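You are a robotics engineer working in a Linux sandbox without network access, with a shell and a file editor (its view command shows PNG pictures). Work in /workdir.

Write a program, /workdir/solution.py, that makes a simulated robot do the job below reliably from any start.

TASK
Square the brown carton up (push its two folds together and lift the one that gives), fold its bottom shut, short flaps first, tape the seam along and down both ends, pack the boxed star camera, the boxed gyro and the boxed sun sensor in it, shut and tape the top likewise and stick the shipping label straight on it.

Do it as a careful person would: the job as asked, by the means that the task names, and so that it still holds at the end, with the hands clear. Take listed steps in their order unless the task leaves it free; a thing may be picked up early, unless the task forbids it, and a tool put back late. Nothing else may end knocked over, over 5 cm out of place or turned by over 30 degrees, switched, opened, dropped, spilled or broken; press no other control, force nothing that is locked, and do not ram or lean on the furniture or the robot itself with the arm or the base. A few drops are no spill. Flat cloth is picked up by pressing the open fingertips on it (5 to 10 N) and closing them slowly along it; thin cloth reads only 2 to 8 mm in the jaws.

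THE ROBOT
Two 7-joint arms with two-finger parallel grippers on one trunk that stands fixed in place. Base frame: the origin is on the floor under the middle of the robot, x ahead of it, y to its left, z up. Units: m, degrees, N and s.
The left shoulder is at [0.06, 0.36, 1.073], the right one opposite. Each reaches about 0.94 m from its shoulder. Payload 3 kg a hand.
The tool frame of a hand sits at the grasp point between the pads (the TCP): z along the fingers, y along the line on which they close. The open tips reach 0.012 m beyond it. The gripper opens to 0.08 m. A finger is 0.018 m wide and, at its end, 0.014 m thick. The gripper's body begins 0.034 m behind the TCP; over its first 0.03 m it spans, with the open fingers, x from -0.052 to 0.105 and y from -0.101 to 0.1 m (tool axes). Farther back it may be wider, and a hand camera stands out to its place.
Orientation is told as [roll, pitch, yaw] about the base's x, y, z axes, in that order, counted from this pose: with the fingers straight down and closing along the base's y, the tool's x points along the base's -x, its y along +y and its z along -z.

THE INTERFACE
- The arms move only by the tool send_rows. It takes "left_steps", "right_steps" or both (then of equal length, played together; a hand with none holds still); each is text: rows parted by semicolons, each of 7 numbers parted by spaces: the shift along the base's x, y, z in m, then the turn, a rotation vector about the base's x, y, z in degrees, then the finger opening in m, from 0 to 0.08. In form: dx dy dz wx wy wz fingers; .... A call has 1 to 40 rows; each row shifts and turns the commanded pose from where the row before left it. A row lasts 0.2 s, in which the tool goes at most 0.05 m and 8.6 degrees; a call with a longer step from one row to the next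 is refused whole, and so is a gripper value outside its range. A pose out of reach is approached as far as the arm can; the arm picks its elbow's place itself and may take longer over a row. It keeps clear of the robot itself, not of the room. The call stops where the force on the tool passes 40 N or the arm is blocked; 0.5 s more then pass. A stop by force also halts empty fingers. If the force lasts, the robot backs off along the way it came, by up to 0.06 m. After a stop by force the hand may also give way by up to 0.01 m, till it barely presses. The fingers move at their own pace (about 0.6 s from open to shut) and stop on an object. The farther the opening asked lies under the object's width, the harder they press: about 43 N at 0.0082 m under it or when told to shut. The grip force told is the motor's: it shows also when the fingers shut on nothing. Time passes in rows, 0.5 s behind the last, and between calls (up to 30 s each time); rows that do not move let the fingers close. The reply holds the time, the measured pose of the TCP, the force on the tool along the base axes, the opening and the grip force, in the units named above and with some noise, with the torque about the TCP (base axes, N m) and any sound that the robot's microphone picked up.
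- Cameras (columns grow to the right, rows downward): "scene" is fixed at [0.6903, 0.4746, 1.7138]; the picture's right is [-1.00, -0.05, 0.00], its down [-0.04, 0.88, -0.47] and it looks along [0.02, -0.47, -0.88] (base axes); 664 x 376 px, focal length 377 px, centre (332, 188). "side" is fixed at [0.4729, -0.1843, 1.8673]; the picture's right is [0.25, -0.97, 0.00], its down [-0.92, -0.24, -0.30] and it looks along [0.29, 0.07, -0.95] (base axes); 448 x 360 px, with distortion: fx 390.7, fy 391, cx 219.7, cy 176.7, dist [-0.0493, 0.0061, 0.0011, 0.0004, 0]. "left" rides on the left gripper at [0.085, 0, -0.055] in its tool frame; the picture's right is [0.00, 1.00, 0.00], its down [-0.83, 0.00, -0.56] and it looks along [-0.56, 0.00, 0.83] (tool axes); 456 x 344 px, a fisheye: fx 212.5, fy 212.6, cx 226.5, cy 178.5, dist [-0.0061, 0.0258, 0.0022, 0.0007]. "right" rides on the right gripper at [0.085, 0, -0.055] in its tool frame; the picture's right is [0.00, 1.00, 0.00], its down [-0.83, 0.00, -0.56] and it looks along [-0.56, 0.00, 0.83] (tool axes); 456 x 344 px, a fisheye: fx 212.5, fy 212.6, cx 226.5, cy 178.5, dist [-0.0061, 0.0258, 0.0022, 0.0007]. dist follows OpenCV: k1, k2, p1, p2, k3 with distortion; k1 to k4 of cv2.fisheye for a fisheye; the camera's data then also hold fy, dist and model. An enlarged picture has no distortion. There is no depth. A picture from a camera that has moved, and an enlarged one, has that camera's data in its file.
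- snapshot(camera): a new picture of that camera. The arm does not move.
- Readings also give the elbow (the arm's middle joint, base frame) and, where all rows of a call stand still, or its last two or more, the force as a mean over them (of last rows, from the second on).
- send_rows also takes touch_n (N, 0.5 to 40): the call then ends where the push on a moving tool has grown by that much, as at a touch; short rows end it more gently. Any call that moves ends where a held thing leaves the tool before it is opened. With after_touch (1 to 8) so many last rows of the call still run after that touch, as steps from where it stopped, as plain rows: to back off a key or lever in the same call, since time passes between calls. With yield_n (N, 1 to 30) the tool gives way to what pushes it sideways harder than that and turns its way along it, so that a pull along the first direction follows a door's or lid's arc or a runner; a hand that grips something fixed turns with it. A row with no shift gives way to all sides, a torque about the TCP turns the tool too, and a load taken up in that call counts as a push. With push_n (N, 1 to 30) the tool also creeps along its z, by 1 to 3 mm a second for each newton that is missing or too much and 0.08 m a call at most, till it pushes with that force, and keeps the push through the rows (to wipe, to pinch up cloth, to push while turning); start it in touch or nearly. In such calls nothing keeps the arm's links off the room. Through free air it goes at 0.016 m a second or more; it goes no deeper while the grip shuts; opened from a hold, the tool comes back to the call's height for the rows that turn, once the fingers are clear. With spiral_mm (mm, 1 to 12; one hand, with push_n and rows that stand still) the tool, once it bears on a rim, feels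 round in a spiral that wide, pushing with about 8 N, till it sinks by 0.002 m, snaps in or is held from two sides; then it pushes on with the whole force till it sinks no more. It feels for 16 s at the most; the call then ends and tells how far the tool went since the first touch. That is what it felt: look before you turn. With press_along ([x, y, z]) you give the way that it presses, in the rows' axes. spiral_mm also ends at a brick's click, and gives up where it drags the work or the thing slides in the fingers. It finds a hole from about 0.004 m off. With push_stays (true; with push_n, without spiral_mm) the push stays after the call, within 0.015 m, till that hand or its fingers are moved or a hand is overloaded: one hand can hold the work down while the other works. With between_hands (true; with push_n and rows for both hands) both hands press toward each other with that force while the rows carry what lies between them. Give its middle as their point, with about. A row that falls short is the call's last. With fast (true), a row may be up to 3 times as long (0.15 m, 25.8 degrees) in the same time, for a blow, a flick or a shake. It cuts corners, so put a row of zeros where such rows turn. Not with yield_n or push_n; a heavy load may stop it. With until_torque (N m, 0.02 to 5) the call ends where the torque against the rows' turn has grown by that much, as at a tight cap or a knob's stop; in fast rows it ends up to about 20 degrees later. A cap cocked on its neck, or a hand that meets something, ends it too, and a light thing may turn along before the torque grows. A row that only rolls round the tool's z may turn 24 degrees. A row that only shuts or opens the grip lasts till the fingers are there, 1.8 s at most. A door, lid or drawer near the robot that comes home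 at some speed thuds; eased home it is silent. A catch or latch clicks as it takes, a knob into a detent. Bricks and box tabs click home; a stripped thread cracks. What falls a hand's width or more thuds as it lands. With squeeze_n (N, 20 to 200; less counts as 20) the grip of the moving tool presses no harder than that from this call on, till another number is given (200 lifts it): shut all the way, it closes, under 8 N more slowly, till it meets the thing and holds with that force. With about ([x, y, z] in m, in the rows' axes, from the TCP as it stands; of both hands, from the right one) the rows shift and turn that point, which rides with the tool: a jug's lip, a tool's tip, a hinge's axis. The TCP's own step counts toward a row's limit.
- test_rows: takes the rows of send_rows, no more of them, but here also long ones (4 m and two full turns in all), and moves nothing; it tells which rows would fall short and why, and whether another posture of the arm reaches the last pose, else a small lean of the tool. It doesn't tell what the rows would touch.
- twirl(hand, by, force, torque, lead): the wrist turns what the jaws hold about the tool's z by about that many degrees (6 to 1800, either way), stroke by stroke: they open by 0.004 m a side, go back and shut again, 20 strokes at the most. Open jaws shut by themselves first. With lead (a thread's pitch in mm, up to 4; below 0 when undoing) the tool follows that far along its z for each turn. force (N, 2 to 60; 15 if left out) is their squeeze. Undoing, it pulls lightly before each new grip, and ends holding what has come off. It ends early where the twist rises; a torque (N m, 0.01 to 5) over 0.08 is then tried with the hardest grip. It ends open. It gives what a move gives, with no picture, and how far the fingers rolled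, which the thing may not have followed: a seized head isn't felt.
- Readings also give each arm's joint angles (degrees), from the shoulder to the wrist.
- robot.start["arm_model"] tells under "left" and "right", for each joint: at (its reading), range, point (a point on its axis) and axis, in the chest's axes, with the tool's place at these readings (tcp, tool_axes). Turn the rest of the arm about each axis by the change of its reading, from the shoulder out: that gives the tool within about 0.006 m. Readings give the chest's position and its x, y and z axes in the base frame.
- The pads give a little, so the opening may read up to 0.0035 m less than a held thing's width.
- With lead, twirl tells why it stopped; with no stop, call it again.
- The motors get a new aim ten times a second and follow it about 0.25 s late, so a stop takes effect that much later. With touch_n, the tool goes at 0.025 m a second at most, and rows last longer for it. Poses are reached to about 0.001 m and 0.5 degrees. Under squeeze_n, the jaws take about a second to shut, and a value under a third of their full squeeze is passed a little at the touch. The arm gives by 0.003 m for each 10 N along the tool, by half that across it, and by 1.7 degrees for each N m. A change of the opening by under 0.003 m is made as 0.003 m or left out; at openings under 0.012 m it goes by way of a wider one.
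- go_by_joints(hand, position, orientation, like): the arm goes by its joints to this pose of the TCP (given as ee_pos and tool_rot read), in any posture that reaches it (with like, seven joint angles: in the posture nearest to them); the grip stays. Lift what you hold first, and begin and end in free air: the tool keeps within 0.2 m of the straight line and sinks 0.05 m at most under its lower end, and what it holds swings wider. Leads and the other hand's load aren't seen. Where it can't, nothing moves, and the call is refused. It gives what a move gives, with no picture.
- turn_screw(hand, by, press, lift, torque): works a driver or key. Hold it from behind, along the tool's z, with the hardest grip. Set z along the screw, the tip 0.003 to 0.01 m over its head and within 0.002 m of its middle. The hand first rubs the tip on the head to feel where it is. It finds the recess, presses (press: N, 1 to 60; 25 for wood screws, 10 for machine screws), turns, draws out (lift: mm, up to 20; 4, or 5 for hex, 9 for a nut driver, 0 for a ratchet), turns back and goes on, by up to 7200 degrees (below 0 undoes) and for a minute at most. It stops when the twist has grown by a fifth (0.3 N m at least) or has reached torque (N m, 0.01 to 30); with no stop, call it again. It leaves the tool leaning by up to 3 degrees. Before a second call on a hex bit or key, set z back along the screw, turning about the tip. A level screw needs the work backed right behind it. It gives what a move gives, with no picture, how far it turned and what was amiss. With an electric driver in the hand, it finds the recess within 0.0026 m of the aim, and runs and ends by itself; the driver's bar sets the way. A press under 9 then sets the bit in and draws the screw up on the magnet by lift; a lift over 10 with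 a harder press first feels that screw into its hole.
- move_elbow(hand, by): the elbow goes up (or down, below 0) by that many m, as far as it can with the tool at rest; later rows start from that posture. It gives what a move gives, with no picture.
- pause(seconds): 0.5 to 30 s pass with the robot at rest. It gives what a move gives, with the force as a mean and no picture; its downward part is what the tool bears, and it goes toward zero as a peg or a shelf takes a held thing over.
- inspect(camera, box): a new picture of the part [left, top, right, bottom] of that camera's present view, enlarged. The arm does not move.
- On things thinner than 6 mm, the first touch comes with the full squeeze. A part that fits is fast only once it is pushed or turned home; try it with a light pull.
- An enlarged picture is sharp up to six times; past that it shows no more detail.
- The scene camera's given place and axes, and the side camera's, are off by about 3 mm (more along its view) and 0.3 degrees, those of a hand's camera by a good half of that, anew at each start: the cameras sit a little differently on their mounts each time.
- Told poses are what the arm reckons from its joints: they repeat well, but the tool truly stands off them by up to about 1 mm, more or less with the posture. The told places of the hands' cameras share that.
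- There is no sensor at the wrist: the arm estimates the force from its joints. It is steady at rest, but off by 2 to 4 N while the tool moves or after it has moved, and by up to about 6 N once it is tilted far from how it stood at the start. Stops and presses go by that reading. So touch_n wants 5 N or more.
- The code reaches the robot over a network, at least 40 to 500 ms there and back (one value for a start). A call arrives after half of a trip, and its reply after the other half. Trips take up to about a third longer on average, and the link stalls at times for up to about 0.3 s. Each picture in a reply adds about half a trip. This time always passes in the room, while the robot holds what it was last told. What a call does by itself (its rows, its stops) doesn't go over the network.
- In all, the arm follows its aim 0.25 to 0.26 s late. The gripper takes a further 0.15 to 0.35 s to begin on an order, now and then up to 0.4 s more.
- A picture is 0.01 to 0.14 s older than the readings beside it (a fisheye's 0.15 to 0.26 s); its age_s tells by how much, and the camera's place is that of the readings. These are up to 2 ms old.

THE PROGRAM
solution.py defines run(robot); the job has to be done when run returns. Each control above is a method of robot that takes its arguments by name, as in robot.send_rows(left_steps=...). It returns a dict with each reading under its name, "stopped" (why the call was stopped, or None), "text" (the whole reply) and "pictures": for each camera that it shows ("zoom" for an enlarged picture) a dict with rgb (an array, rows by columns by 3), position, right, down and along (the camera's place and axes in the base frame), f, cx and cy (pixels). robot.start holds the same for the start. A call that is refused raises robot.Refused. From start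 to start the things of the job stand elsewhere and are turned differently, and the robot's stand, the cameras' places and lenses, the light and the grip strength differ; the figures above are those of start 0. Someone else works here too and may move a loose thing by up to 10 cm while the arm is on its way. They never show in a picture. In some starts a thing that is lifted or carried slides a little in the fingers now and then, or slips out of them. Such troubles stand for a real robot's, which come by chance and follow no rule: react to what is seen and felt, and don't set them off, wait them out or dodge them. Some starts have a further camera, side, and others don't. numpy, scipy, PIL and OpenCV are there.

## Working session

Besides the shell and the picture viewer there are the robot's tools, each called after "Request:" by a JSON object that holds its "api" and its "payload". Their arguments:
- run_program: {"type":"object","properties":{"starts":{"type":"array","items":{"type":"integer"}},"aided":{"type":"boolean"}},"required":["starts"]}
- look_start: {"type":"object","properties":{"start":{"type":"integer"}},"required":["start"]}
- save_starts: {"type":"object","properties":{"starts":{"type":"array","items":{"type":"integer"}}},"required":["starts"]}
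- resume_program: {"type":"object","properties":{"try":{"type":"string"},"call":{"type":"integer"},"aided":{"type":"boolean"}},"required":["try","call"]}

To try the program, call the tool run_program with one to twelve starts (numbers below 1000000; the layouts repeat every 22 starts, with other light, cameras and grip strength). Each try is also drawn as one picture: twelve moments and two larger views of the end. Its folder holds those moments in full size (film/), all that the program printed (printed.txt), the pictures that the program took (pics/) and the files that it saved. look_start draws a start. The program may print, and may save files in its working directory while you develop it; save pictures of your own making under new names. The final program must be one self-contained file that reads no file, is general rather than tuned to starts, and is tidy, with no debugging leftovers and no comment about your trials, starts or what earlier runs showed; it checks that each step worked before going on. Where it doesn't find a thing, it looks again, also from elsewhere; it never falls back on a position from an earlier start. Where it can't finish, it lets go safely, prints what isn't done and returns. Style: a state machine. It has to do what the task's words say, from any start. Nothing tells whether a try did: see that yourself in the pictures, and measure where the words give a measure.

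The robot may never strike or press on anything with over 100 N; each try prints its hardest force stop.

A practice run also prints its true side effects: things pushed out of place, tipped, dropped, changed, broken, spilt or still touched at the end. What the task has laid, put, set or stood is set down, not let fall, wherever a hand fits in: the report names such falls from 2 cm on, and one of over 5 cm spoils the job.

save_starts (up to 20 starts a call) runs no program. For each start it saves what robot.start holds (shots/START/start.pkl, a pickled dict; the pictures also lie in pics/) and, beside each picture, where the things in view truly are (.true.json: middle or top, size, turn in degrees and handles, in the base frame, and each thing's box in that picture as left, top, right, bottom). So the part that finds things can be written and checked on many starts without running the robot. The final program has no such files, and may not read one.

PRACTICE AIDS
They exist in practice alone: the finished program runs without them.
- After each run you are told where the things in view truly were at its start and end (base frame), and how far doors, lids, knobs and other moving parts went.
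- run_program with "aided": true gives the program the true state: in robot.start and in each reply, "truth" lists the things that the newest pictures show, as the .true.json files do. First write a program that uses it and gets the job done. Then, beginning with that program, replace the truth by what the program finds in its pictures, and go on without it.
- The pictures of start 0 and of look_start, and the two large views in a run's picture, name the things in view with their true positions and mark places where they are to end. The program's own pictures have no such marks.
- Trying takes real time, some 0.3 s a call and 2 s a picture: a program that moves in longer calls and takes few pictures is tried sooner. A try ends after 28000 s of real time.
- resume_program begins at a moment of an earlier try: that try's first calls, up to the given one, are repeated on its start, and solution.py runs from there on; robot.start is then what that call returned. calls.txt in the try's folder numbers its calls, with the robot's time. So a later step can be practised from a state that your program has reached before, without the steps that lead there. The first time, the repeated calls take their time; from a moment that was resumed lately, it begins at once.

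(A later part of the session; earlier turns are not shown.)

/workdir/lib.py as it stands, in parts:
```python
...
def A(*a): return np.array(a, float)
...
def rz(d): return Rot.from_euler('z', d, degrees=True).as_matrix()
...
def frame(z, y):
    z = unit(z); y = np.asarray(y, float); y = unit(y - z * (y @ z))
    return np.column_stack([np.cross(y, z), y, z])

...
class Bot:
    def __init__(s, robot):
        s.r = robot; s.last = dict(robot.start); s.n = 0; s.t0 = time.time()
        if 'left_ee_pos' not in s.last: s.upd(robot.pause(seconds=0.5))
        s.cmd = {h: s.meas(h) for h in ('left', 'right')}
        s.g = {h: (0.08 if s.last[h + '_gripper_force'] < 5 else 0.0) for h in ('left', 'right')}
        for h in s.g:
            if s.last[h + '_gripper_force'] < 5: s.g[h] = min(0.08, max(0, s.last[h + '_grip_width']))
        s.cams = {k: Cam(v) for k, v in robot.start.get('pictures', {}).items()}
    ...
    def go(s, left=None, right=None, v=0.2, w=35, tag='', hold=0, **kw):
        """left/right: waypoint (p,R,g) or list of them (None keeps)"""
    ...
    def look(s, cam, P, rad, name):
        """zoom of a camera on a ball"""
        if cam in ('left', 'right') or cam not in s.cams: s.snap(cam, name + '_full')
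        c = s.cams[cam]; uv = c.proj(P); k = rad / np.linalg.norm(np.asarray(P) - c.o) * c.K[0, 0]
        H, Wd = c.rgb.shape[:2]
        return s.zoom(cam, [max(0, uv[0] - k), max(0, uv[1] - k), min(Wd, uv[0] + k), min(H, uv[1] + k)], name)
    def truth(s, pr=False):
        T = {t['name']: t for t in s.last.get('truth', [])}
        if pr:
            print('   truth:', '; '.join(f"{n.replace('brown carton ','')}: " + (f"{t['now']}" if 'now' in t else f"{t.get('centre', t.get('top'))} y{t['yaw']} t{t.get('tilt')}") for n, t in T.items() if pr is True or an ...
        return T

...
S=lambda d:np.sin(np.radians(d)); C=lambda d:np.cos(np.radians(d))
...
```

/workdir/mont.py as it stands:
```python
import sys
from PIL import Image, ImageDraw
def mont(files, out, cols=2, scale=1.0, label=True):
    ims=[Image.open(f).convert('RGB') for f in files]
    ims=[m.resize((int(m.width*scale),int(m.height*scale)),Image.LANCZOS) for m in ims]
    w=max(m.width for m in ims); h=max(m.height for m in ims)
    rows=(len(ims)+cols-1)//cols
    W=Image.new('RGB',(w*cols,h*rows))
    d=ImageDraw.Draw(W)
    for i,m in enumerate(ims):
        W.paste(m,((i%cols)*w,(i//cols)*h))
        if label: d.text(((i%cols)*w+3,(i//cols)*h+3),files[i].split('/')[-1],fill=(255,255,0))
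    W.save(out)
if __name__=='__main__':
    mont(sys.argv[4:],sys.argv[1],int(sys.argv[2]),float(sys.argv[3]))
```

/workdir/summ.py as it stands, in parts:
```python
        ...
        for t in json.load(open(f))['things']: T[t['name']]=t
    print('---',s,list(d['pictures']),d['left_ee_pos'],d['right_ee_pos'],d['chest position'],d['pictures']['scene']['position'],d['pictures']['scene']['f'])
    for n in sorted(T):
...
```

Request:
{"api": "resume_program", "payload": {"try": "runs/012_start0", "call": 12}}

```text
start 0: the program ran to its end; ended at 47 s after 10 calls; force stops 0; side effects: pk gun is still touched; picture: runs/015_start0/film.png
truly, at the start (base frame, m): brown carton middle [0.746, 0.009, 0.742], turned -93.0 degrees; boxed star camera middle [0.8, -0.554, 0.761], turned -23.0 degrees; brown carton inside top [0.701, 0.011, 0.818], turned -93.0 degrees; boxed gyro middle [0.612, 0.324, 0.76], turned -6.0 degrees; boxed sun sensor middle [0.602, 0.224, 0.756], turned -90.0 degrees; shipping label middle [0.844, 0.329, 0.815], turned -66.0 degrees; brown carton back bottom flap middle [0.65, -0.137, 0.751], turned to 0.0 degrees (shut 90.0, open 0.0); brown carton back wall middle [0.739, -0.141, 0.751], turned to 178.0 degrees (shut 90.0, open 0.0); brown carton front bottom flap middle [0.657, 0.013, 0.742], turned to 0.0 degrees (shut 90.0, open 0.0); brown carton left bottom flap middle [0.663, 0.048, 0.748], turned to 0.0 degrees (shut 90.0, open 0.0); label feeder middle [0.868, 0.339, 0.777], turned -66.0 degrees; red tape gun middle [0.76, -0.35, 0.769], turned -7.0 degrees; brown carton left wall middle [0.747, 0.044, 0.748], turned to 2.0 degrees (shut 90.0, open 0.0); brown carton back top flap middle [0.828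, -0.145, 0.751], turned to 0.0 degrees (shut 90.0, open 0.0)
truly, at the end (base frame, m): brown carton middle [0.746, 0.009, 0.742], turned -93.0 degrees; boxed star camera middle [0.8, -0.554, 0.761], turned -23.0 degrees; brown carton inside top [0.701, 0.011, 0.819], turned -93.0 degrees; boxed gyro middle [0.612, 0.324, 0.76], turned -6.0 degrees; boxed sun sensor middle [0.602, 0.224, 0.756], turned -90.0 degrees; shipping label middle [0.844, 0.329, 0.815], turned -66.0 degrees; red tape gun middle [0.603, 0.05, 0.942], turned -3.0 degrees; brown carton left bottom flap middle [0.663, 0.048, 0.748], turned to 0.4 degrees (shut 90.0, open 0.0); brown carton front bottom flap middle [0.657, 0.013, 0.742], turned to -0.0 degrees (shut 90.0, open 0.0); brown carton left wall middle [0.747, 0.044, 0.748], turned to 2.0 degrees (shut 90.0, open 0.0); brown carton back bottom flap middle [0.651, -0.137, 0.751], turned to 0.0 degrees (shut 90.0, open 0.0); brown carton back wall middle [0.739, -0.141, 0.751], turned to 178.0 degrees (shut 90.0, open 0.0); brown carton left top flap middle [0.832, 0.04, 0.748], turned to 0.0 degrees (shut 90.0, open 0.0); brown carton front top flap middle [0.835, 0.005, 0.742], turned to 0.0 degrees (shut 90.0, open 0.0); brown carton back top flap middle [0.828, -0.145, 0.751], turned to 0.0 degrees (shut 90.0, open 0.0); label feeder middle [0.868, 0.339, 0.777], turned -66.0 degrees
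truly, parts that move: brown carton back bottom flap turns from 90 (shut) to 0 (open) degrees: 0 at the start, 0 to 0 on the way, 0 at the end; brown carton back wall turns from 90 (shut) to 0 (open) degrees: 178 at the start, 178 to 178 on the way, 178 at the end; brown carton front bottom flap turns from 90 (shut) to 0 (open) degrees: 0 at the start, 0 to 0.1 on the way, -0 at the end; brown carton left bottom flap turns from 90 (shut) to 0 (open) degrees: 0 at the start, 0 to 0.4 on the way, 0.4 at the end; brown carton left wall turns from 90 (shut) to 0 (open) degrees: 2 at the start, 2 to 2 on the way, 2 at the end; brown carton back top flap turns from 90 (shut) to 0 (open) degrees: 0 at the start, 0 to 0 on the way, 0 at the end; brown carton left top flap turns from 90 (shut) to 0 (open) degrees: 0 at the start, 0 to 0 on the way, 0 at the end; brown carton front top flap turns from 90 (shut) to 0 (open) degrees: 0 at the start, 0 to 0 on the way, 0 at the end
```

```bash
cd /workdir; R=$(ls -d runs/* | tail -1); cut -c1-150 $R/log.txt; python3 mont.py v/a.png 2 0.9 $R/t?.png
```

```text
[1 t=29.9 w=6]  L p=[0.549, 0.4001, 0.995] r=[0.0, -30.1, -89.9] F=[0.2, 0.8, 1.9] T=[-0.05, -0.1, -0.12] g=0.0401/0.0 q=[-62, 0, 48, 131, 34, 61, -12
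[1 t=29.9 w=6]  R p=[0.7773, -0.0577, 0.9608] r=[-26.1, 90.0, -118.8] F=[-0.5, 1.6, -4.9] T=[-0.02, -0.47, -0.05] g=0.0219/43.1 q=[-5, 54, 21, 78, 83,
[3 t=32.6 w=12]  R p=[0.7774, 0.0426, 0.9504] r=[-23.9, 90.0, -116.7] F=[-2.7, 1.6, -6.0] T=[0.01, -0.45, -0.2] g=0.0219/42.9 q=[3, 61, 24, 68, 85, 64
[4 t=35.0 w=16]  R p=[0.7778, 0.0431, 0.9407] r=[-42.2, 89.7, -134.9] F=[-1.4, 1.7, 4.8] T=[-0.3, -0.19, -0.06] g=0.0219/42.9 q=[3, 62, 24, 68, 84, 64
[5 t=36.7 w=19]  R p=[0.7579, 0.0449, 0.9408] r=[-22.3, 90.0, -115.1] F=[-0.9, 3.9, 4.0] T=[0.23, -0.2, -0.21] g=0.0219/43.0 q=[2, 59, 25, 74, 86, 63,
[6 t=38.4 w=23]  R p=[0.7379, 0.046, 0.9407] r=[-79.8, 89.9, -172.6] F=[0.6, 2.7, 5.6] T=[0.2, -0.21, -0.02] g=0.0219/43.4 q=[1, 56, 26, 80, 88, 62, 4
[7 t=41.8 w=30]  R p=[0.6883, 0.0484, 0.9404] r=[-88.9, 89.9, 178.4] F=[0.7, 3.9, 2.8] T=[0.4, -0.19, -0.05] g=0.0219/43.5 q=[-2, 49, 28, 93, 92, 61, 
[9 t=46.8 w=40]  R p=[0.5738, 0.0512, 0.9715] r=[89.0, 70.0, -3.3] F=[-0.3, 2.7, -5.5] T=[0.09, -0.36, 0.05] g=0.0219/43.7 q=[-6, 32, 33, 117, 103, 62
```

View /workdir/v/a.png

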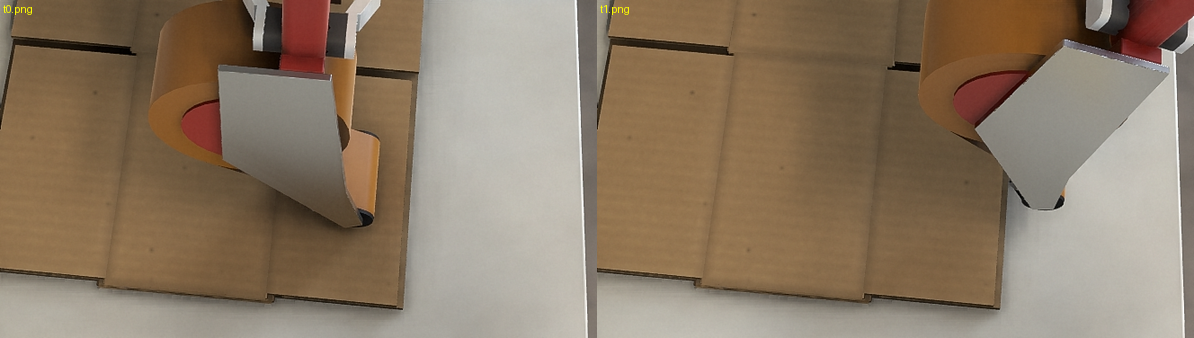

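```bash
cd /workdir; cat > solution.py <<'E'
import sys; sys.path.insert(0,'/workdir')
from lib import *
@quiet_run
def run(robot):
    b = Bot(robot)
    M=rz(-2.6); c=A(0.746,0.009,0.74); a=M[:,0]; l=M[:,1]; up=A(0,0,1)
    def rep(tag):
        T=b.truth(); L=b.last
        w=T['brown carton left wall']['now'] if 'brown carton left wall' in T else None
        print(b.n,tag,'wall',w,'c',T.get('brown carton',{}).get('centre'),'L',L['left_ee_pos'],L['left_force'],'R',L['right_ee_pos'],L['right_tool_rot'],L['right_force'],L['stopped'] and 'STOP',flush=True)
    def lp(tip,t):
        R=frame(-l*S(t)-up*C(t),a); return (tip-R@A(-0.009,0,0.012),R,0.04)
    def rp(pt,t):
        R=frame(-l*S(t)-up*C(t),-a); return (pt-R@A(-0.009,0,0.004),R,0.04)
    Af=c+l*0.11; B=c-l*0.11+up*0.0035
    corner=lambda t:B+0.15*(-l*C(t)+up*S(t))+up*0.0035
    hi=up*0.06
    b.go(left=lp(Af+l*0.007+hi,10),right=rp(corner(2)-l*0.007+hi,10),quiet=True)
    b.go(left=lp(Af+l*0.007+up*0.012,10),right=rp(corner(2)-l*0.007+up*0.008,10),v=0.1,quiet=True)
    b.go(left=lp(Af+l*0.007+up*0.0036,10),right=rp(corner(2)-l*0.007+up*0.001,10),v=0.015,quiet=True); rep('down')
    pre=0.01
    b.go(left=lp(Af-l*pre+up*0.0036,10),right=rp(corner(2)+l*pre,10),v=0.02,quiet=True,hold=1); rep('push')
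    t0=2; tr0=10
    for t,pre,tl,h,tr,dn in ((10,0.01,10,0.0036,10,0),(30,0.005,10,0.0036,15,0),(55,0.003,14,0.005,30,0),(72,0.002,22,0.0072,40,0.001)):
        ts=np.linspace(t0,t,6)[1:]; trs=np.linspace(tr0,tr,6)[1:]; t0=t; tr0=tr
        b.go(left=[lp(Af-l*pre+up*h,tl)],right=[rp(corner(x)+l*pre-up*dn,y) for x,y in zip(ts,trs)],v=0.05,quiet=True,hold=1); rep(f'arc {t}')
    b.go(left=[lp(Af+l*0.03+up*0.01,22),lp(Af+l*0.09+up*0.1,22)],v=0.1,quiet=True); rep('left off')
    b.look('scene',c+up*0.07,0.25,'s1')
    for t in (85,100,120,135):
        ts=np.linspace(t0,t,4)[1:]; t0=t
        b.go(right=[rp(corner(x)+l*0.002-up*0.001,40) for x in ts],v=0.05,quiet=True,hold=1); rep(f'arc {t}')
    b.look('scene',c+up*0.07,0.25,'s2')
    for t in (110,95,85,75):
        ts=np.linspace(t0,t,4)[1:]; t0=t
        b.go(right=[rp(corner(x)-l*0.005+up*0.004,40) for x in ts],v=0.05,quiet=True,hold=1); rep(f'arc {t}')
    b.go(right=rp(corner(75)-l*0.05+up*0.05,20),quiet=True); rep('free')
    b.look('scene',c+up*0.07,0.25,'s3')
E
```

```text
(no output)
```

Request:
{"api": "run_program", "payload": {"starts": [0], "aided": true}}

```text
start 0: the program ran to its end; ended at 39 s after 21 calls; force stops 0; side effects: none; picture: runs/016_start0/film.png
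truly, at the start (base frame, m): brown carton middle [0.746, 0.009, 0.742], turned -93.0 degrees; boxed star camera middle [0.8, -0.554, 0.761], turned -23.0 degrees; brown carton inside top [0.701, 0.011, 0.818], turned -93.0 degrees; boxed gyro middle [0.612, 0.324, 0.76], turned -6.0 degrees; boxed sun sensor middle [0.602, 0.224, 0.756], turned -90.0 degrees; shipping label middle [0.844, 0.329, 0.815], turned -66.0 degrees; brown carton back bottom flap middle [0.65, -0.137, 0.751], turned to 0.0 degrees (shut 90.0, open 0.0); brown carton back wall middle [0.739, -0.141, 0.751], turned to 178.0 degrees (shut 90.0, open 0.0); brown carton front bottom flap middle [0.657, 0.013, 0.742], turned to 0.0 degrees (shut 90.0, open 0.0); brown carton left bottom flap middle [0.663, 0.048, 0.748], turned to 0.0 degrees (shut 90.0, open 0.0); label feeder middle [0.868, 0.339, 0.777], turned -66.0 degrees; red tape gun middle [0.76, -0.35, 0.769], turned -7.0 degrees; brown carton left wall middle [0.747, 0.044, 0.748], turned to 2.0 degrees (shut 90.0, open 0.0); brown carton back top flap middle [0.828, -0.145, 0.751], turned to 0.0 degrees (shut 90.0, open 0.0)
truly, at the end (base frame, m): brown carton middle [0.756, 0.054, 0.742], turned -89.0 degrees; boxed star camera middle [0.8, -0.554, 0.761], turned -23.0 degrees; brown carton inside top [0.711, 0.053, 0.818], turned -89.0 degrees; boxed gyro middle [0.612, 0.324, 0.76], turned -6.0 degrees; boxed sun sensor middle [0.602, 0.224, 0.756], turned -90.0 degrees; shipping label middle [0.844, 0.329, 0.815], turned -66.0 degrees; brown carton left wall middle [0.755, 0.095, 0.774], turned to 22.1 degrees (shut 90.0, open 0.0); brown carton left top flap middle [0.84, 0.096, 0.774], turned to 0.0 degrees (shut 90.0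, open 0.0); brown carton left bottom flap middle [0.67, 0.094, 0.774], turned to 0.1 degrees (shut 90.0, open 0.0); label feeder middle [0.868, 0.339, 0.777], turned -66.0 degrees; brown carton front top flap middle [0.845, 0.055, 0.742], turned to 0.7 degrees (shut 90.0, open 0.0); brown carton front bottom flap middle [0.667, 0.052, 0.742], turned to 0.3 degrees (shut 90.0, open 0.0); red tape gun middle [0.76, -0.35, 0.769], turned -7.0 degrees; brown carton right wall middle [0.759, -0.127, 0.77], turned to 22.1 degrees (shut 90.0, open 0.0); brown carton back wall middle [0.758, -0.085, 0.802], turned to 157.9 degrees (shut 90.0, open 0.0); brown carton right bottom flap middle [0.674, -0.128, 0.77], turned to -0.0 degrees (shut 90.0, open 0.0)
truly, parts that move: brown carton back bottom flap turns from 90 (shut) to 0 (open) degrees: 0 at the start, 0 to 0 on the way, -0 at the end; brown carton back wall turns from 90 (shut) to 0 (open) degrees: 178 at the start, 105.4 to 178 on the way, 157.9 at the end; brown carton front bottom flap turns from 90 (shut) to 0 (open) degrees: 0 at the start, 0 to 0.3 on the way, 0.3 at the end; brown carton left bottom flap turns from 90 (shut) to 0 (open) degrees: 0 at the start, 0 to 0.1 on the way, 0.1 at the end; brown carton left wall turns from 90 (shut) to 0 (open) degrees: 2 at the start, 2 to 74.6 on the way, 22.1 at the end; brown carton back top flap turns from 90 (shut) to 0 (open) degrees: 0 at the start, 0 to 0 on the way, 0 at the end; brown carton left top flap turns from 90 (shut) to 0 (open) degrees: 0 at the start, 0 to 0 on the way, 0 at the end; brown carton front top flap turns from 90 (shut) to 0 (open) degrees: 0 at the start, 0 to 0.7 on the way, 0.7 at the end
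```

```bash
cd /workdir; R=$(ls -d runs/* | tail -1); cut -c1-200 $R/log.txt; python3 mont.py v/a.png 3 0.7 $R/s{1,2,3}.png
```

```text
3 down wall 2.0 c [0.746, 0.009, 0.742] L [0.751, 0.1365, 0.7539] [-0.7, 0.2, 2.8] R [0.7333, -0.2667, 0.7587] [0.2, 10.2, 87.5] [0.6, -0.5, 1.9] None
4 push wall 2.0 c [0.748, 0.009, 0.742] L [0.7528, 0.1283, 0.7548] [1.5, 15.9, 2.5] R [0.7342, -0.2584, 0.7576] [0.3, 10.6, 87.3] [-0.9, -15.5, 3.3] None
5 arc 10 wall 2.0 c [0.748, 0.009, 0.748] L [0.7527, 0.1292, 0.7543] [1.5, 16.7, 1.6] R [0.7341, -0.2568, 0.7777] [0.3, 10.7, 87.2] [0.9, -16.7, 1.0] None
6 arc 30 wall 2.1 c [0.748, 0.015, 0.763] L [0.7527, 0.133, 0.7542] [0.5, 16.2, 1.4] R [0.7347, -0.2453, 0.8294] [0.3, 15.3, 87.3] [-0.9, -19.9, 3.0] None
7 arc 55 wall 56.8 c [0.747, 0.006, 0.742] L [0.7518, 0.1292, 0.7543] [0.4, 4.7, 0.9] R [0.7365, -0.1918, 0.8798] [-0.1, 30.0, 87.3] [-2.1, -3.6, 2.3] None
8 arc 72 wall 74.6 c [0.746, 0.005, 0.744] L [0.7515, 0.1297, 0.7547] [0.0, 5.7, 0.1] R [0.7382, -0.1513, 0.8994] [0.0, 40.3, 87.4] [0.2, -7.5, 2.8] None
9 left off wall 22.1 c [0.756, 0.054, 0.742] L [0.7549, 0.2212, 0.848] [-0.2, -0.1, 1.8] R [0.7377, -0.15, 0.8973] [0.0, 40.1, 87.5] [-1.0, 0.9, 0.6] None
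11 arc 85 wall 22.1 c [0.756, 0.054, 0.742] L [0.7551, 0.2211, 0.8481] [0.2, -0.1, 1.7] R [0.7393, -0.1167, 0.9044] [0.0, 40.1, 87.5] [-0.1, 0.0, 2.0] None
12 arc 100 wall 22.1 c [0.756, 0.054, 0.742] L [0.7552, 0.2212, 0.848] [0.2, 0.5, 0.9] R [0.7391, -0.0785, 0.9022] [0.1, 39.8, 87.4] [-1.3, -0.6, 1.4] None
13 arc 120 wall 22.1 c [0.756, 0.054, 0.742] L [0.7552, 0.2212, 0.8481] [0.3, 0.5, 1.0] R [0.7391, -0.0785, 0.9022] [0.1, 39.8, 87.4] [-1.3, -0.6, 1.4] None
14 arc 135 wall 22.1 c [0.756, 0.054, 0.742] L [0.7552, 0.221, 0.8481] [0.5, 0.4, 1.2] R [0.7383, -0.0768, 0.9003] [0.0, 39.9, 87.4] [1.2, -2.5, -0.1] None
16 arc 110 wall 22.1 c [0.756, 0.054, 0.742] L [0.7554, 0.2209, 0.8479] [1.1, 2.0, 0.1] R [0.7361, -0.1381, 0.9406] [0.1, 39.8, 87.4] [-0.5, 0.3, 0.3] None
17 arc 95 wall 22.1 c [0.756, 0.054, 0.742] L [0.7554, 0.221, 0.8478] [1.1, 2.0, 0.1] R [0.7337, -0.176, 0.9488] [0.1, 39.9, 87.4] [-1.7, 0.8, 1.9] None
18 arc 85 wall 22.1 c [0.756, 0.054, 0.742] L [0.7554, 0.221, 0.8479] [1.2, 1.4, 0.0] R [0.7329, -0.2021, 0.9494] [0.1, 39.8, 87.4] [-1.7, -0.3, 0.1] None
19 arc 75 wall 22.1 c [0.756, 0.054, 0.742] L [0.7554, 0.2209, 0.8479] [1.5, 1.2, 0.5] R [0.7312, -0.2278, 0.9447] [0.1, 39.9, 87.4] [-2.9, 0.5, 0.4] None
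20 free wall 22.1 c [0.756, 0.054, 0.742] L [0.7554, 0.2208, 0.8474] [-0.3, -0.4, 1.6] R [0.7292, -0.2747, 0.9888] [0.0, 19.9, 87.8] [0.7, 1.4, -0.8] None
```

View /workdir/v/a.png

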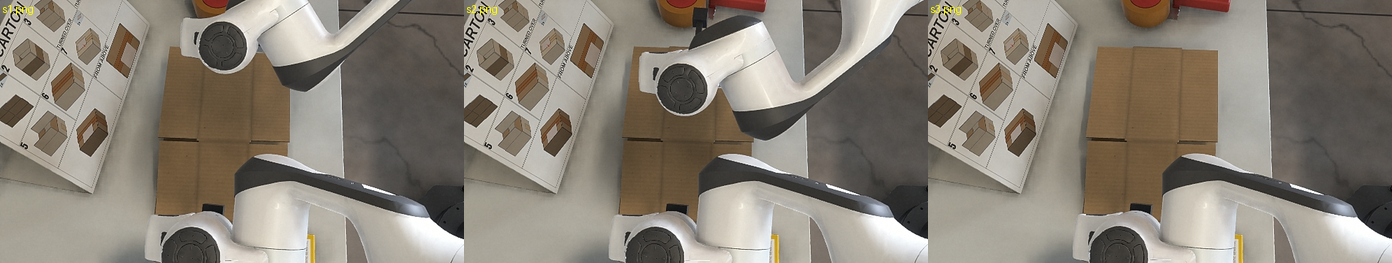

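```bash
cd /workdir; ls; cat lib.py; cat solution.py
```

```text
__pycache__
kin.py
lib.py
mont.py
pics
runs
shots
solution.py
start0
summ.py
t1.py
t2.py
t3.py
t4.py
v
"""Development helpers (not part of the final program)."""
import numpy as np, time, pickle, cv2
from PIL import Image
from scipy.spatial.transform import Rotation as Rot, Slerp
np.set_printoptions(precision=4, suppress=True, linewidth=200)
R0 = np.diag([-1., 1., -1.])
TZ = 0.74
def A(*a): return np.array(a, float)
def rx(d): return Rot.from_euler('x', d, degrees=True).as_matrix()
def ry(d): return Rot.from_euler('y', d, degrees=True).as_matrix()
def rz(d): return Rot.from_euler('z', d, degrees=True).as_matrix()
def rpy(r, p, y): return Rot.from_euler('xyz', [r, p, y], degrees=True).as_matrix() @ R0
def to_rpy(R): return Rot.from_matrix(R @ R0).as_euler('xyz', degrees=True)
def rotvec(R): return np.degrees(Rot.from_matrix(R).as_rotvec())
def unit(v): v = np.asarray(v, float); return v / np.linalg.norm(v)
def frame(z, y):
    z = unit(z); y = np.asarray(y, float); y = unit(y - z * (y @ z))
    return np.column_stack([np.cross(y, z), y, z])

class Cam:
    def __init__(s, p):
        s.p = p; s.o = np.array(p['position'], float)
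        M = np.column_stack([p['right'], p['down'], p['along']]).astype(float)
        u, _, vt = np.linalg.svd(M); s.R = u @ vt
        s.K = np.array([[p['f'], 0, p['cx']], [0, p.get('fy', p['f']), p['cy']], [0, 0, 1.]])
        s.model = p.get('model'); s.d = np.array(p['dist'], float) if p.get('dist') is not None else None
        s.rgb = p.get('rgb')
    def proj(s, P):
        P = np.asarray(P, float); Q = ((P.reshape(-1, 3) - s.o) @ s.R)
        if s.model == 'fisheye':
            r = np.hypot(Q[:, 0], Q[:, 1]) + 1e-12; t = np.arctan2(r, Q[:, 2]); k = s.d
            td = t * (1 + k[0] * t**2 + k[1] * t**4 + k[2] * t**6 + k[3] * t**8)
            xy = Q[:, :2] * (td / r)[:, None]
        elif s.d is not None:
            xy = cv2.projectPoints(Q, np.zeros(3), np.zeros(3), np.eye(3), s.d)[0].reshape(-1, 2)
        else: xy = Q[:, :2] / Q[:, 2:]
        return (xy * [s.K[0, 0], s.K[1, 1]] + s.K[:2, 2]).reshape(P.shape[:-1] + (2,))
    def ray(s, uv):
        uv = np.asarray(uv, float); U = uv.reshape(-1, 1, 2)
        if s.model == 'fisheye': xy = cv2.fisheye.undistortPoints(U, s.K, s.d).reshape(-1, 2)
        elif s.d is not None: xy = cv2.undistortPoints(U, s.K, s.d).reshape(-1, 2)
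        else: xy = (U.reshape(-1, 2) - s.K[:2, 2]) / [s.K[0, 0], s.K[1, 1]]
        return (np.column_stack([xy, np.ones(len(xy))]) @ s.R.T).reshape(uv.shape[:-1] + (3,))
    def at_z(s, uv, z):
        d = s.ray(uv); return s.o + d * ((z - s.o[2]) / d[..., 2:])
    def at_plane(s, uv, p0, n):
        d = s.ray(uv); return s.o + d * (((np.asarray(p0) - s.o) @ n) / (d @ n))[..., None]

def loadcam(path):
    import json
    p = json.load(open(path + '.json')); p['rgb'] = np.array(Image.open(path + '.png').convert('RGB'))
    return Cam(p)

def triang(cams, uvs):
    M = np.zeros((3, 3)); b = np.zeros(3)
    for c, uv in zip(cams, uvs):
        d = unit(c.ray(uv)); Pm = np.eye(3) - np.outer(d, d); M += Pm; b += Pm @ c.o
    return np.linalg.solve(M, b)

def ortho(cam, origin, ex, ey, w, h, res):
    u, v = np.meshgrid(np.arange(w), np.arange(h))
    P = np.asarray(origin) + (u[..., None] - w / 2) * res * np.asarray(ex) + (v[..., None] - h / 2) * res * np.asarray(ey)
    m = (cam.proj(P) - 0.5).astype(np.float32)
    return cv2.remap(cam.rgb, m[..., 0], m[..., 1], cv2.INTER_CUBIC)

class Bot:
    def __init__(s, robot):
        s.r = robot; s.last = dict(robot.start); s.n = 0; s.t0 = time.time()
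        if 'left_ee_pos' not in s.last: s.upd(robot.pause(seconds=0.5))
        s.cmd = {h: s.meas(h) for h in ('left', 'right')}
        s.g = {h: (0.08 if s.last[h + '_gripper_force'] < 5 else 0.0) for h in ('left', 'right')}
        for h in s.g:
            if s.last[h + '_gripper_force'] < 5: s.g[h] = min(0.08, max(0, s.last[h + '_grip_width']))
        s.cams = {k: Cam(v) for k, v in robot.start.get('pictures', {}).items()}
    def upd(s, r):
        s.last.update(r); return r
    def meas(s, h): return np.array(s.last[h + '_ee_pos'], float), rpy(*s.last[h + '_tool_rot'])
    def q(s, h): return np.array(s.last[h + '_joint angles'], float)
    def show(s, tag='', hands=('left', 'right')):
        L = s.last
        for h in hands:
            print(f"[{s.n} t={L['t']:.1f} w={time.time()-s.t0:.0f}] {tag} {h[0].upper()} p={L[h+'_ee_pos']} r={L[h+'_tool_rot']} F={L[h+'_force']} T={L[h+'_wrist_torque']} g={L[h+'_grip_width']}/{L[h+'_gripper_force']} q={np.round(L[h+'_joint angles']).astype(int).tolist()}", flush=True)
        if L.get('stopped'): print('     STOP:', L['stopped'])
    def rows(s, paths, tag='', quiet=False, **kw):
        """paths: {hand: [(p,R,g),...]} of equal length"""
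        n = len(next(iter(paths.values())))
        for i in range(0, n, 40):
            args = {}
            for h, path in paths.items():
                p, R = s.cmd[h]; out = []
                for (p2, R2, g) in path[i:i + 40]:
                    out.append(' '.join(f'{x:.5f}' for x in [*(p2 - p), *rotvec(R2 @ R.T), g])); p, R = p2, R2; s.g[h] = g
                args[h + '_steps'] = '; '.join(out); s.cmd[h] = (p, R)
            r = s.upd(s.r.send_rows(**args, **kw)); s.n += 1
            extra = [l for l in r['text'].split('\n') if not l.startswith(('t:', 'left_', 'right_', 'chest', 'left joints allow', 'right joints allow'))]
            if extra and not quiet: print('     TEXT:', extra)
            if r['stopped'] or kw.get('push_n') or kw.get('yield_n'):
                for h in paths: s.cmd[h] = s.meas(h)
            if r['stopped']: break
        if not quiet: s.show(tag, list(paths))
        return r
    def go(s, left=None, right=None, v=0.2, w=35, tag='', hold=0, **kw):
        """left/right: waypoint (p,R,g) or list of them (None keeps)"""
        W = {h: (x if isinstance(x, list) else [x]) for h, x in (('left', left), ('right', right)) if x is not None}
        cur = {h: (*s.cmd[h], s.g[h]) for h in W}; paths = {h: [] for h in W}
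        for k in range(max(map(len, W.values()))):
            nxt = {}; n = 1
            for h in W:
                p, R, g = W[h][k] if k < len(W[h]) else (None, None, None)
                c = cur[h]; nxt[h] = (c[0] if p is None else np.array(p, float), c[1] if R is None else R, c[2] if g is None else g)
                n = max(n, int(np.ceil(np.linalg.norm(nxt[h][0] - c[0]) / (v * 0.2) - 1e-6)), int(np.ceil(np.linalg.norm(rotvec(nxt[h][1] @ c[1].T)) / (w * 0.2) - 1e-6)))
            for h in W:
                c, e = cur[h], nxt[h]; rv = Rot.from_matrix(e[1] @ c[1].T).as_rotvec()
                paths[h] += [(c[0] + (e[0] - c[0]) * i / n, Rot.from_rotvec(rv * i / n).as_matrix() @ c[1], e[2]) for i in range(1, n + 1)]
            cur = nxt
        for h in W: paths[h] += [paths[h][-1]] * hold
        return s.rows(paths, tag=tag, **kw)
    def save(s, p, name):
        import json
        Image.fromarray(p['rgb']).save(name + '.png')
        json.dump({k: (v.tolist() if hasattr(v, 'tolist') else v) for k, v in p.items() if k != 'rgb'}, open(name + '.json', 'w'))
        return Cam(p)
    def snap(s, cam, name):
        r = s.r.snapshot(camera=cam); s.n += 1
        if 'truth' in r: s.last['truth'] = r['truth']
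        c = s.save(r['pictures'][cam], name); s.cams[cam] = c; return c
    def zoom(s, cam, box, name):
        r = s.r.inspect(camera=cam, box=[int(round(b)) for b in box]); s.n += 1
        if 'truth' in r: s.last['truth'] = r['truth']
        return s.save(r['pictures']['zoom'], name)
    def look(s, cam, P, rad, name):
        """zoom of a camera on a ball"""
        if cam in ('left', 'right') or cam not in s.cams: s.snap(cam, name + '_full')
        c = s.cams[cam]; uv = c.proj(P); k = rad / np.linalg.norm(np.asarray(P) - c.o) * c.K[0, 0]
        H, Wd = c.rgb.shape[:2]
        return s.zoom(cam, [max(0, uv[0] - k), max(0, uv[1] - k), min(Wd, uv[0] + k), min(H, uv[1] + k)], name)
    def truth(s, pr=False):
        T = {t['name']: t for t in s.last.get('truth', [])}
        if pr:
            print('   truth:', '; '.join(f"{n.replace('brown carton ','')}: " + (f"{t['now']}" if 'now' in t else f"{t.get('centre', t.get('top'))} y{t['yaw']} t{t.get('tilt')}") for n, t in T.items() if pr is True or any(k in n for k in pr)))
        return T

def quiet_run(fn):
    """send prints to log.txt in the try's folder"""
    def run(robot):
        import sys, traceback
        so = sys.stdout; sys.stdout = open('log.txt', 'w')
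        try: fn(robot)
        except Exception:
            traceback.print_exc(file=sys.stdout); so.write(traceback.format_exc()[-600:])
        finally: sys.stdout.close(); sys.stdout = so
    return run

def campose(target, eye, up=(0, 0, 1), flip=False):
    """tool pose that puts the hand camera at eye, looking at target, fingers below the line of sight"""
    al = unit(np.asarray(target) - eye); r = unit(np.cross(al, up)) * (-1 if flip else 1); d = np.cross(al, r)
    C = np.column_stack([[0, 1, 0], [-0.8268, 0, -0.5625], [-0.5625, 0, 0.8268]])
    R = np.column_stack([r, d, al]) @ C.T
    u, _, vt = np.linalg.svd(R); R = u @ vt
    return np.asarray(eye) - R @ A(0.085, 0, -0.055), R

S=lambda d:np.sin(np.radians(d)); C=lambda d:np.cos(np.radians(d))
UP=A(0,0,1)
ROLLER=A(-0.1795,-0.0335,0)
def gunpose(centre,d,al,g=0.0,roller=ROLLER):
    u=-UP*C(al)+d*S(al); v=-d*C(al)-UP*S(al)
    R=np.column_stack([-u,v,np.cross(-u,v)])
    return (centre-R@roller,R,g)
import sys; sys.path.insert(0,'/workdir')
from lib import *
@quiet_run
def run(robot):
    b = Bot(robot)
    M=rz(-2.6); c=A(0.746,0.009,0.74); a=M[:,0]; l=M[:,1]; up=A(0,0,1)
    def rep(tag):
        T=b.truth(); L=b.last
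        w=T['brown carton left wall']['now'] if 'brown carton left wall' in T else None
        print(b.n,tag,'wall',w,'c',T.get('brown carton',{}).get('centre'),'L',L['left_ee_pos'],L['left_force'],'R',L['right_ee_pos'],L['right_tool_rot'],L['right_force'],L['stopped'] and 'STOP',flush=True)
    def lp(tip,t):
        R=frame(-l*S(t)-up*C(t),a); return (tip-R@A(-0.009,0,0.012),R,0.04)
    def rp(pt,t):
        R=frame(-l*S(t)-up*C(t),-a); return (pt-R@A(-0.009,0,0.004),R,0.04)
    Af=c+l*0.11; B=c-l*0.11+up*0.0035
    corner=lambda t:B+0.15*(-l*C(t)+up*S(t))+up*0.0035
    hi=up*0.06
    b.go(left=lp(Af+l*0.007+hi,10),right=rp(corner(2)-l*0.007+hi,10),quiet=True)
    b.go(left=lp(Af+l*0.007+up*0.012,10),right=rp(corner(2)-l*0.007+up*0.008,10),v=0.1,quiet=True)
    b.go(left=lp(Af+l*0.007+up*0.0036,10),right=rp(corner(2)-l*0.007+up*0.001,10),v=0.015,quiet=True); rep('down')
    pre=0.01
    b.go(left=lp(Af-l*pre+up*0.0036,10),right=rp(corner(2)+l*pre,10),v=0.02,quiet=True,hold=1); rep('push')
    t0=2; tr0=10
    for t,pre,tl,h,tr,dn in ((10,0.01,10,0.0036,10,0),(30,0.005,10,0.0036,15,0),(55,0.003,14,0.005,30,0),(72,0.002,22,0.0072,40,0.001)):
        ts=np.linspace(t0,t,6)[1:]; trs=np.linspace(tr0,tr,6)[1:]; t0=t; tr0=tr
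        b.go(left=[lp(Af-l*pre+up*h,tl)],right=[rp(corner(x)+l*pre-up*dn,y) for x,y in zip(ts,trs)],v=0.05,quiet=True,hold=1); rep(f'arc {t}')
    b.go(left=[lp(Af+l*0.03+up*0.01,22),lp(Af+l*0.09+up*0.1,22)],v=0.1,quiet=True); rep('left off')
    b.look('scene',c+up*0.07,0.25,'s1')
    for t in (85,100,120,135):
        ts=np.linspace(t0,t,4)[1:]; t0=t
        b.go(right=[rp(corner(x)+l*0.002-up*0.001,40) for x in ts],v=0.05,quiet=True,hold=1); rep(f'arc {t}')
    b.look('scene',c+up*0.07,0.25,'s2')
    for t in (110,95,85,75):
        ts=np.linspace(t0,t,4)[1:]; t0=t
        b.go(right=[rp(corner(x)-l*0.005+up*0.004,40) for x in ts],v=0.05,quiet=True,hold=1); rep(f'arc {t}')
    b.go(right=rp(corner(75)-l*0.05+up*0.05,20),quiet=True); rep('free')
    b.look('scene',c+up*0.07,0.25,'s3')
```

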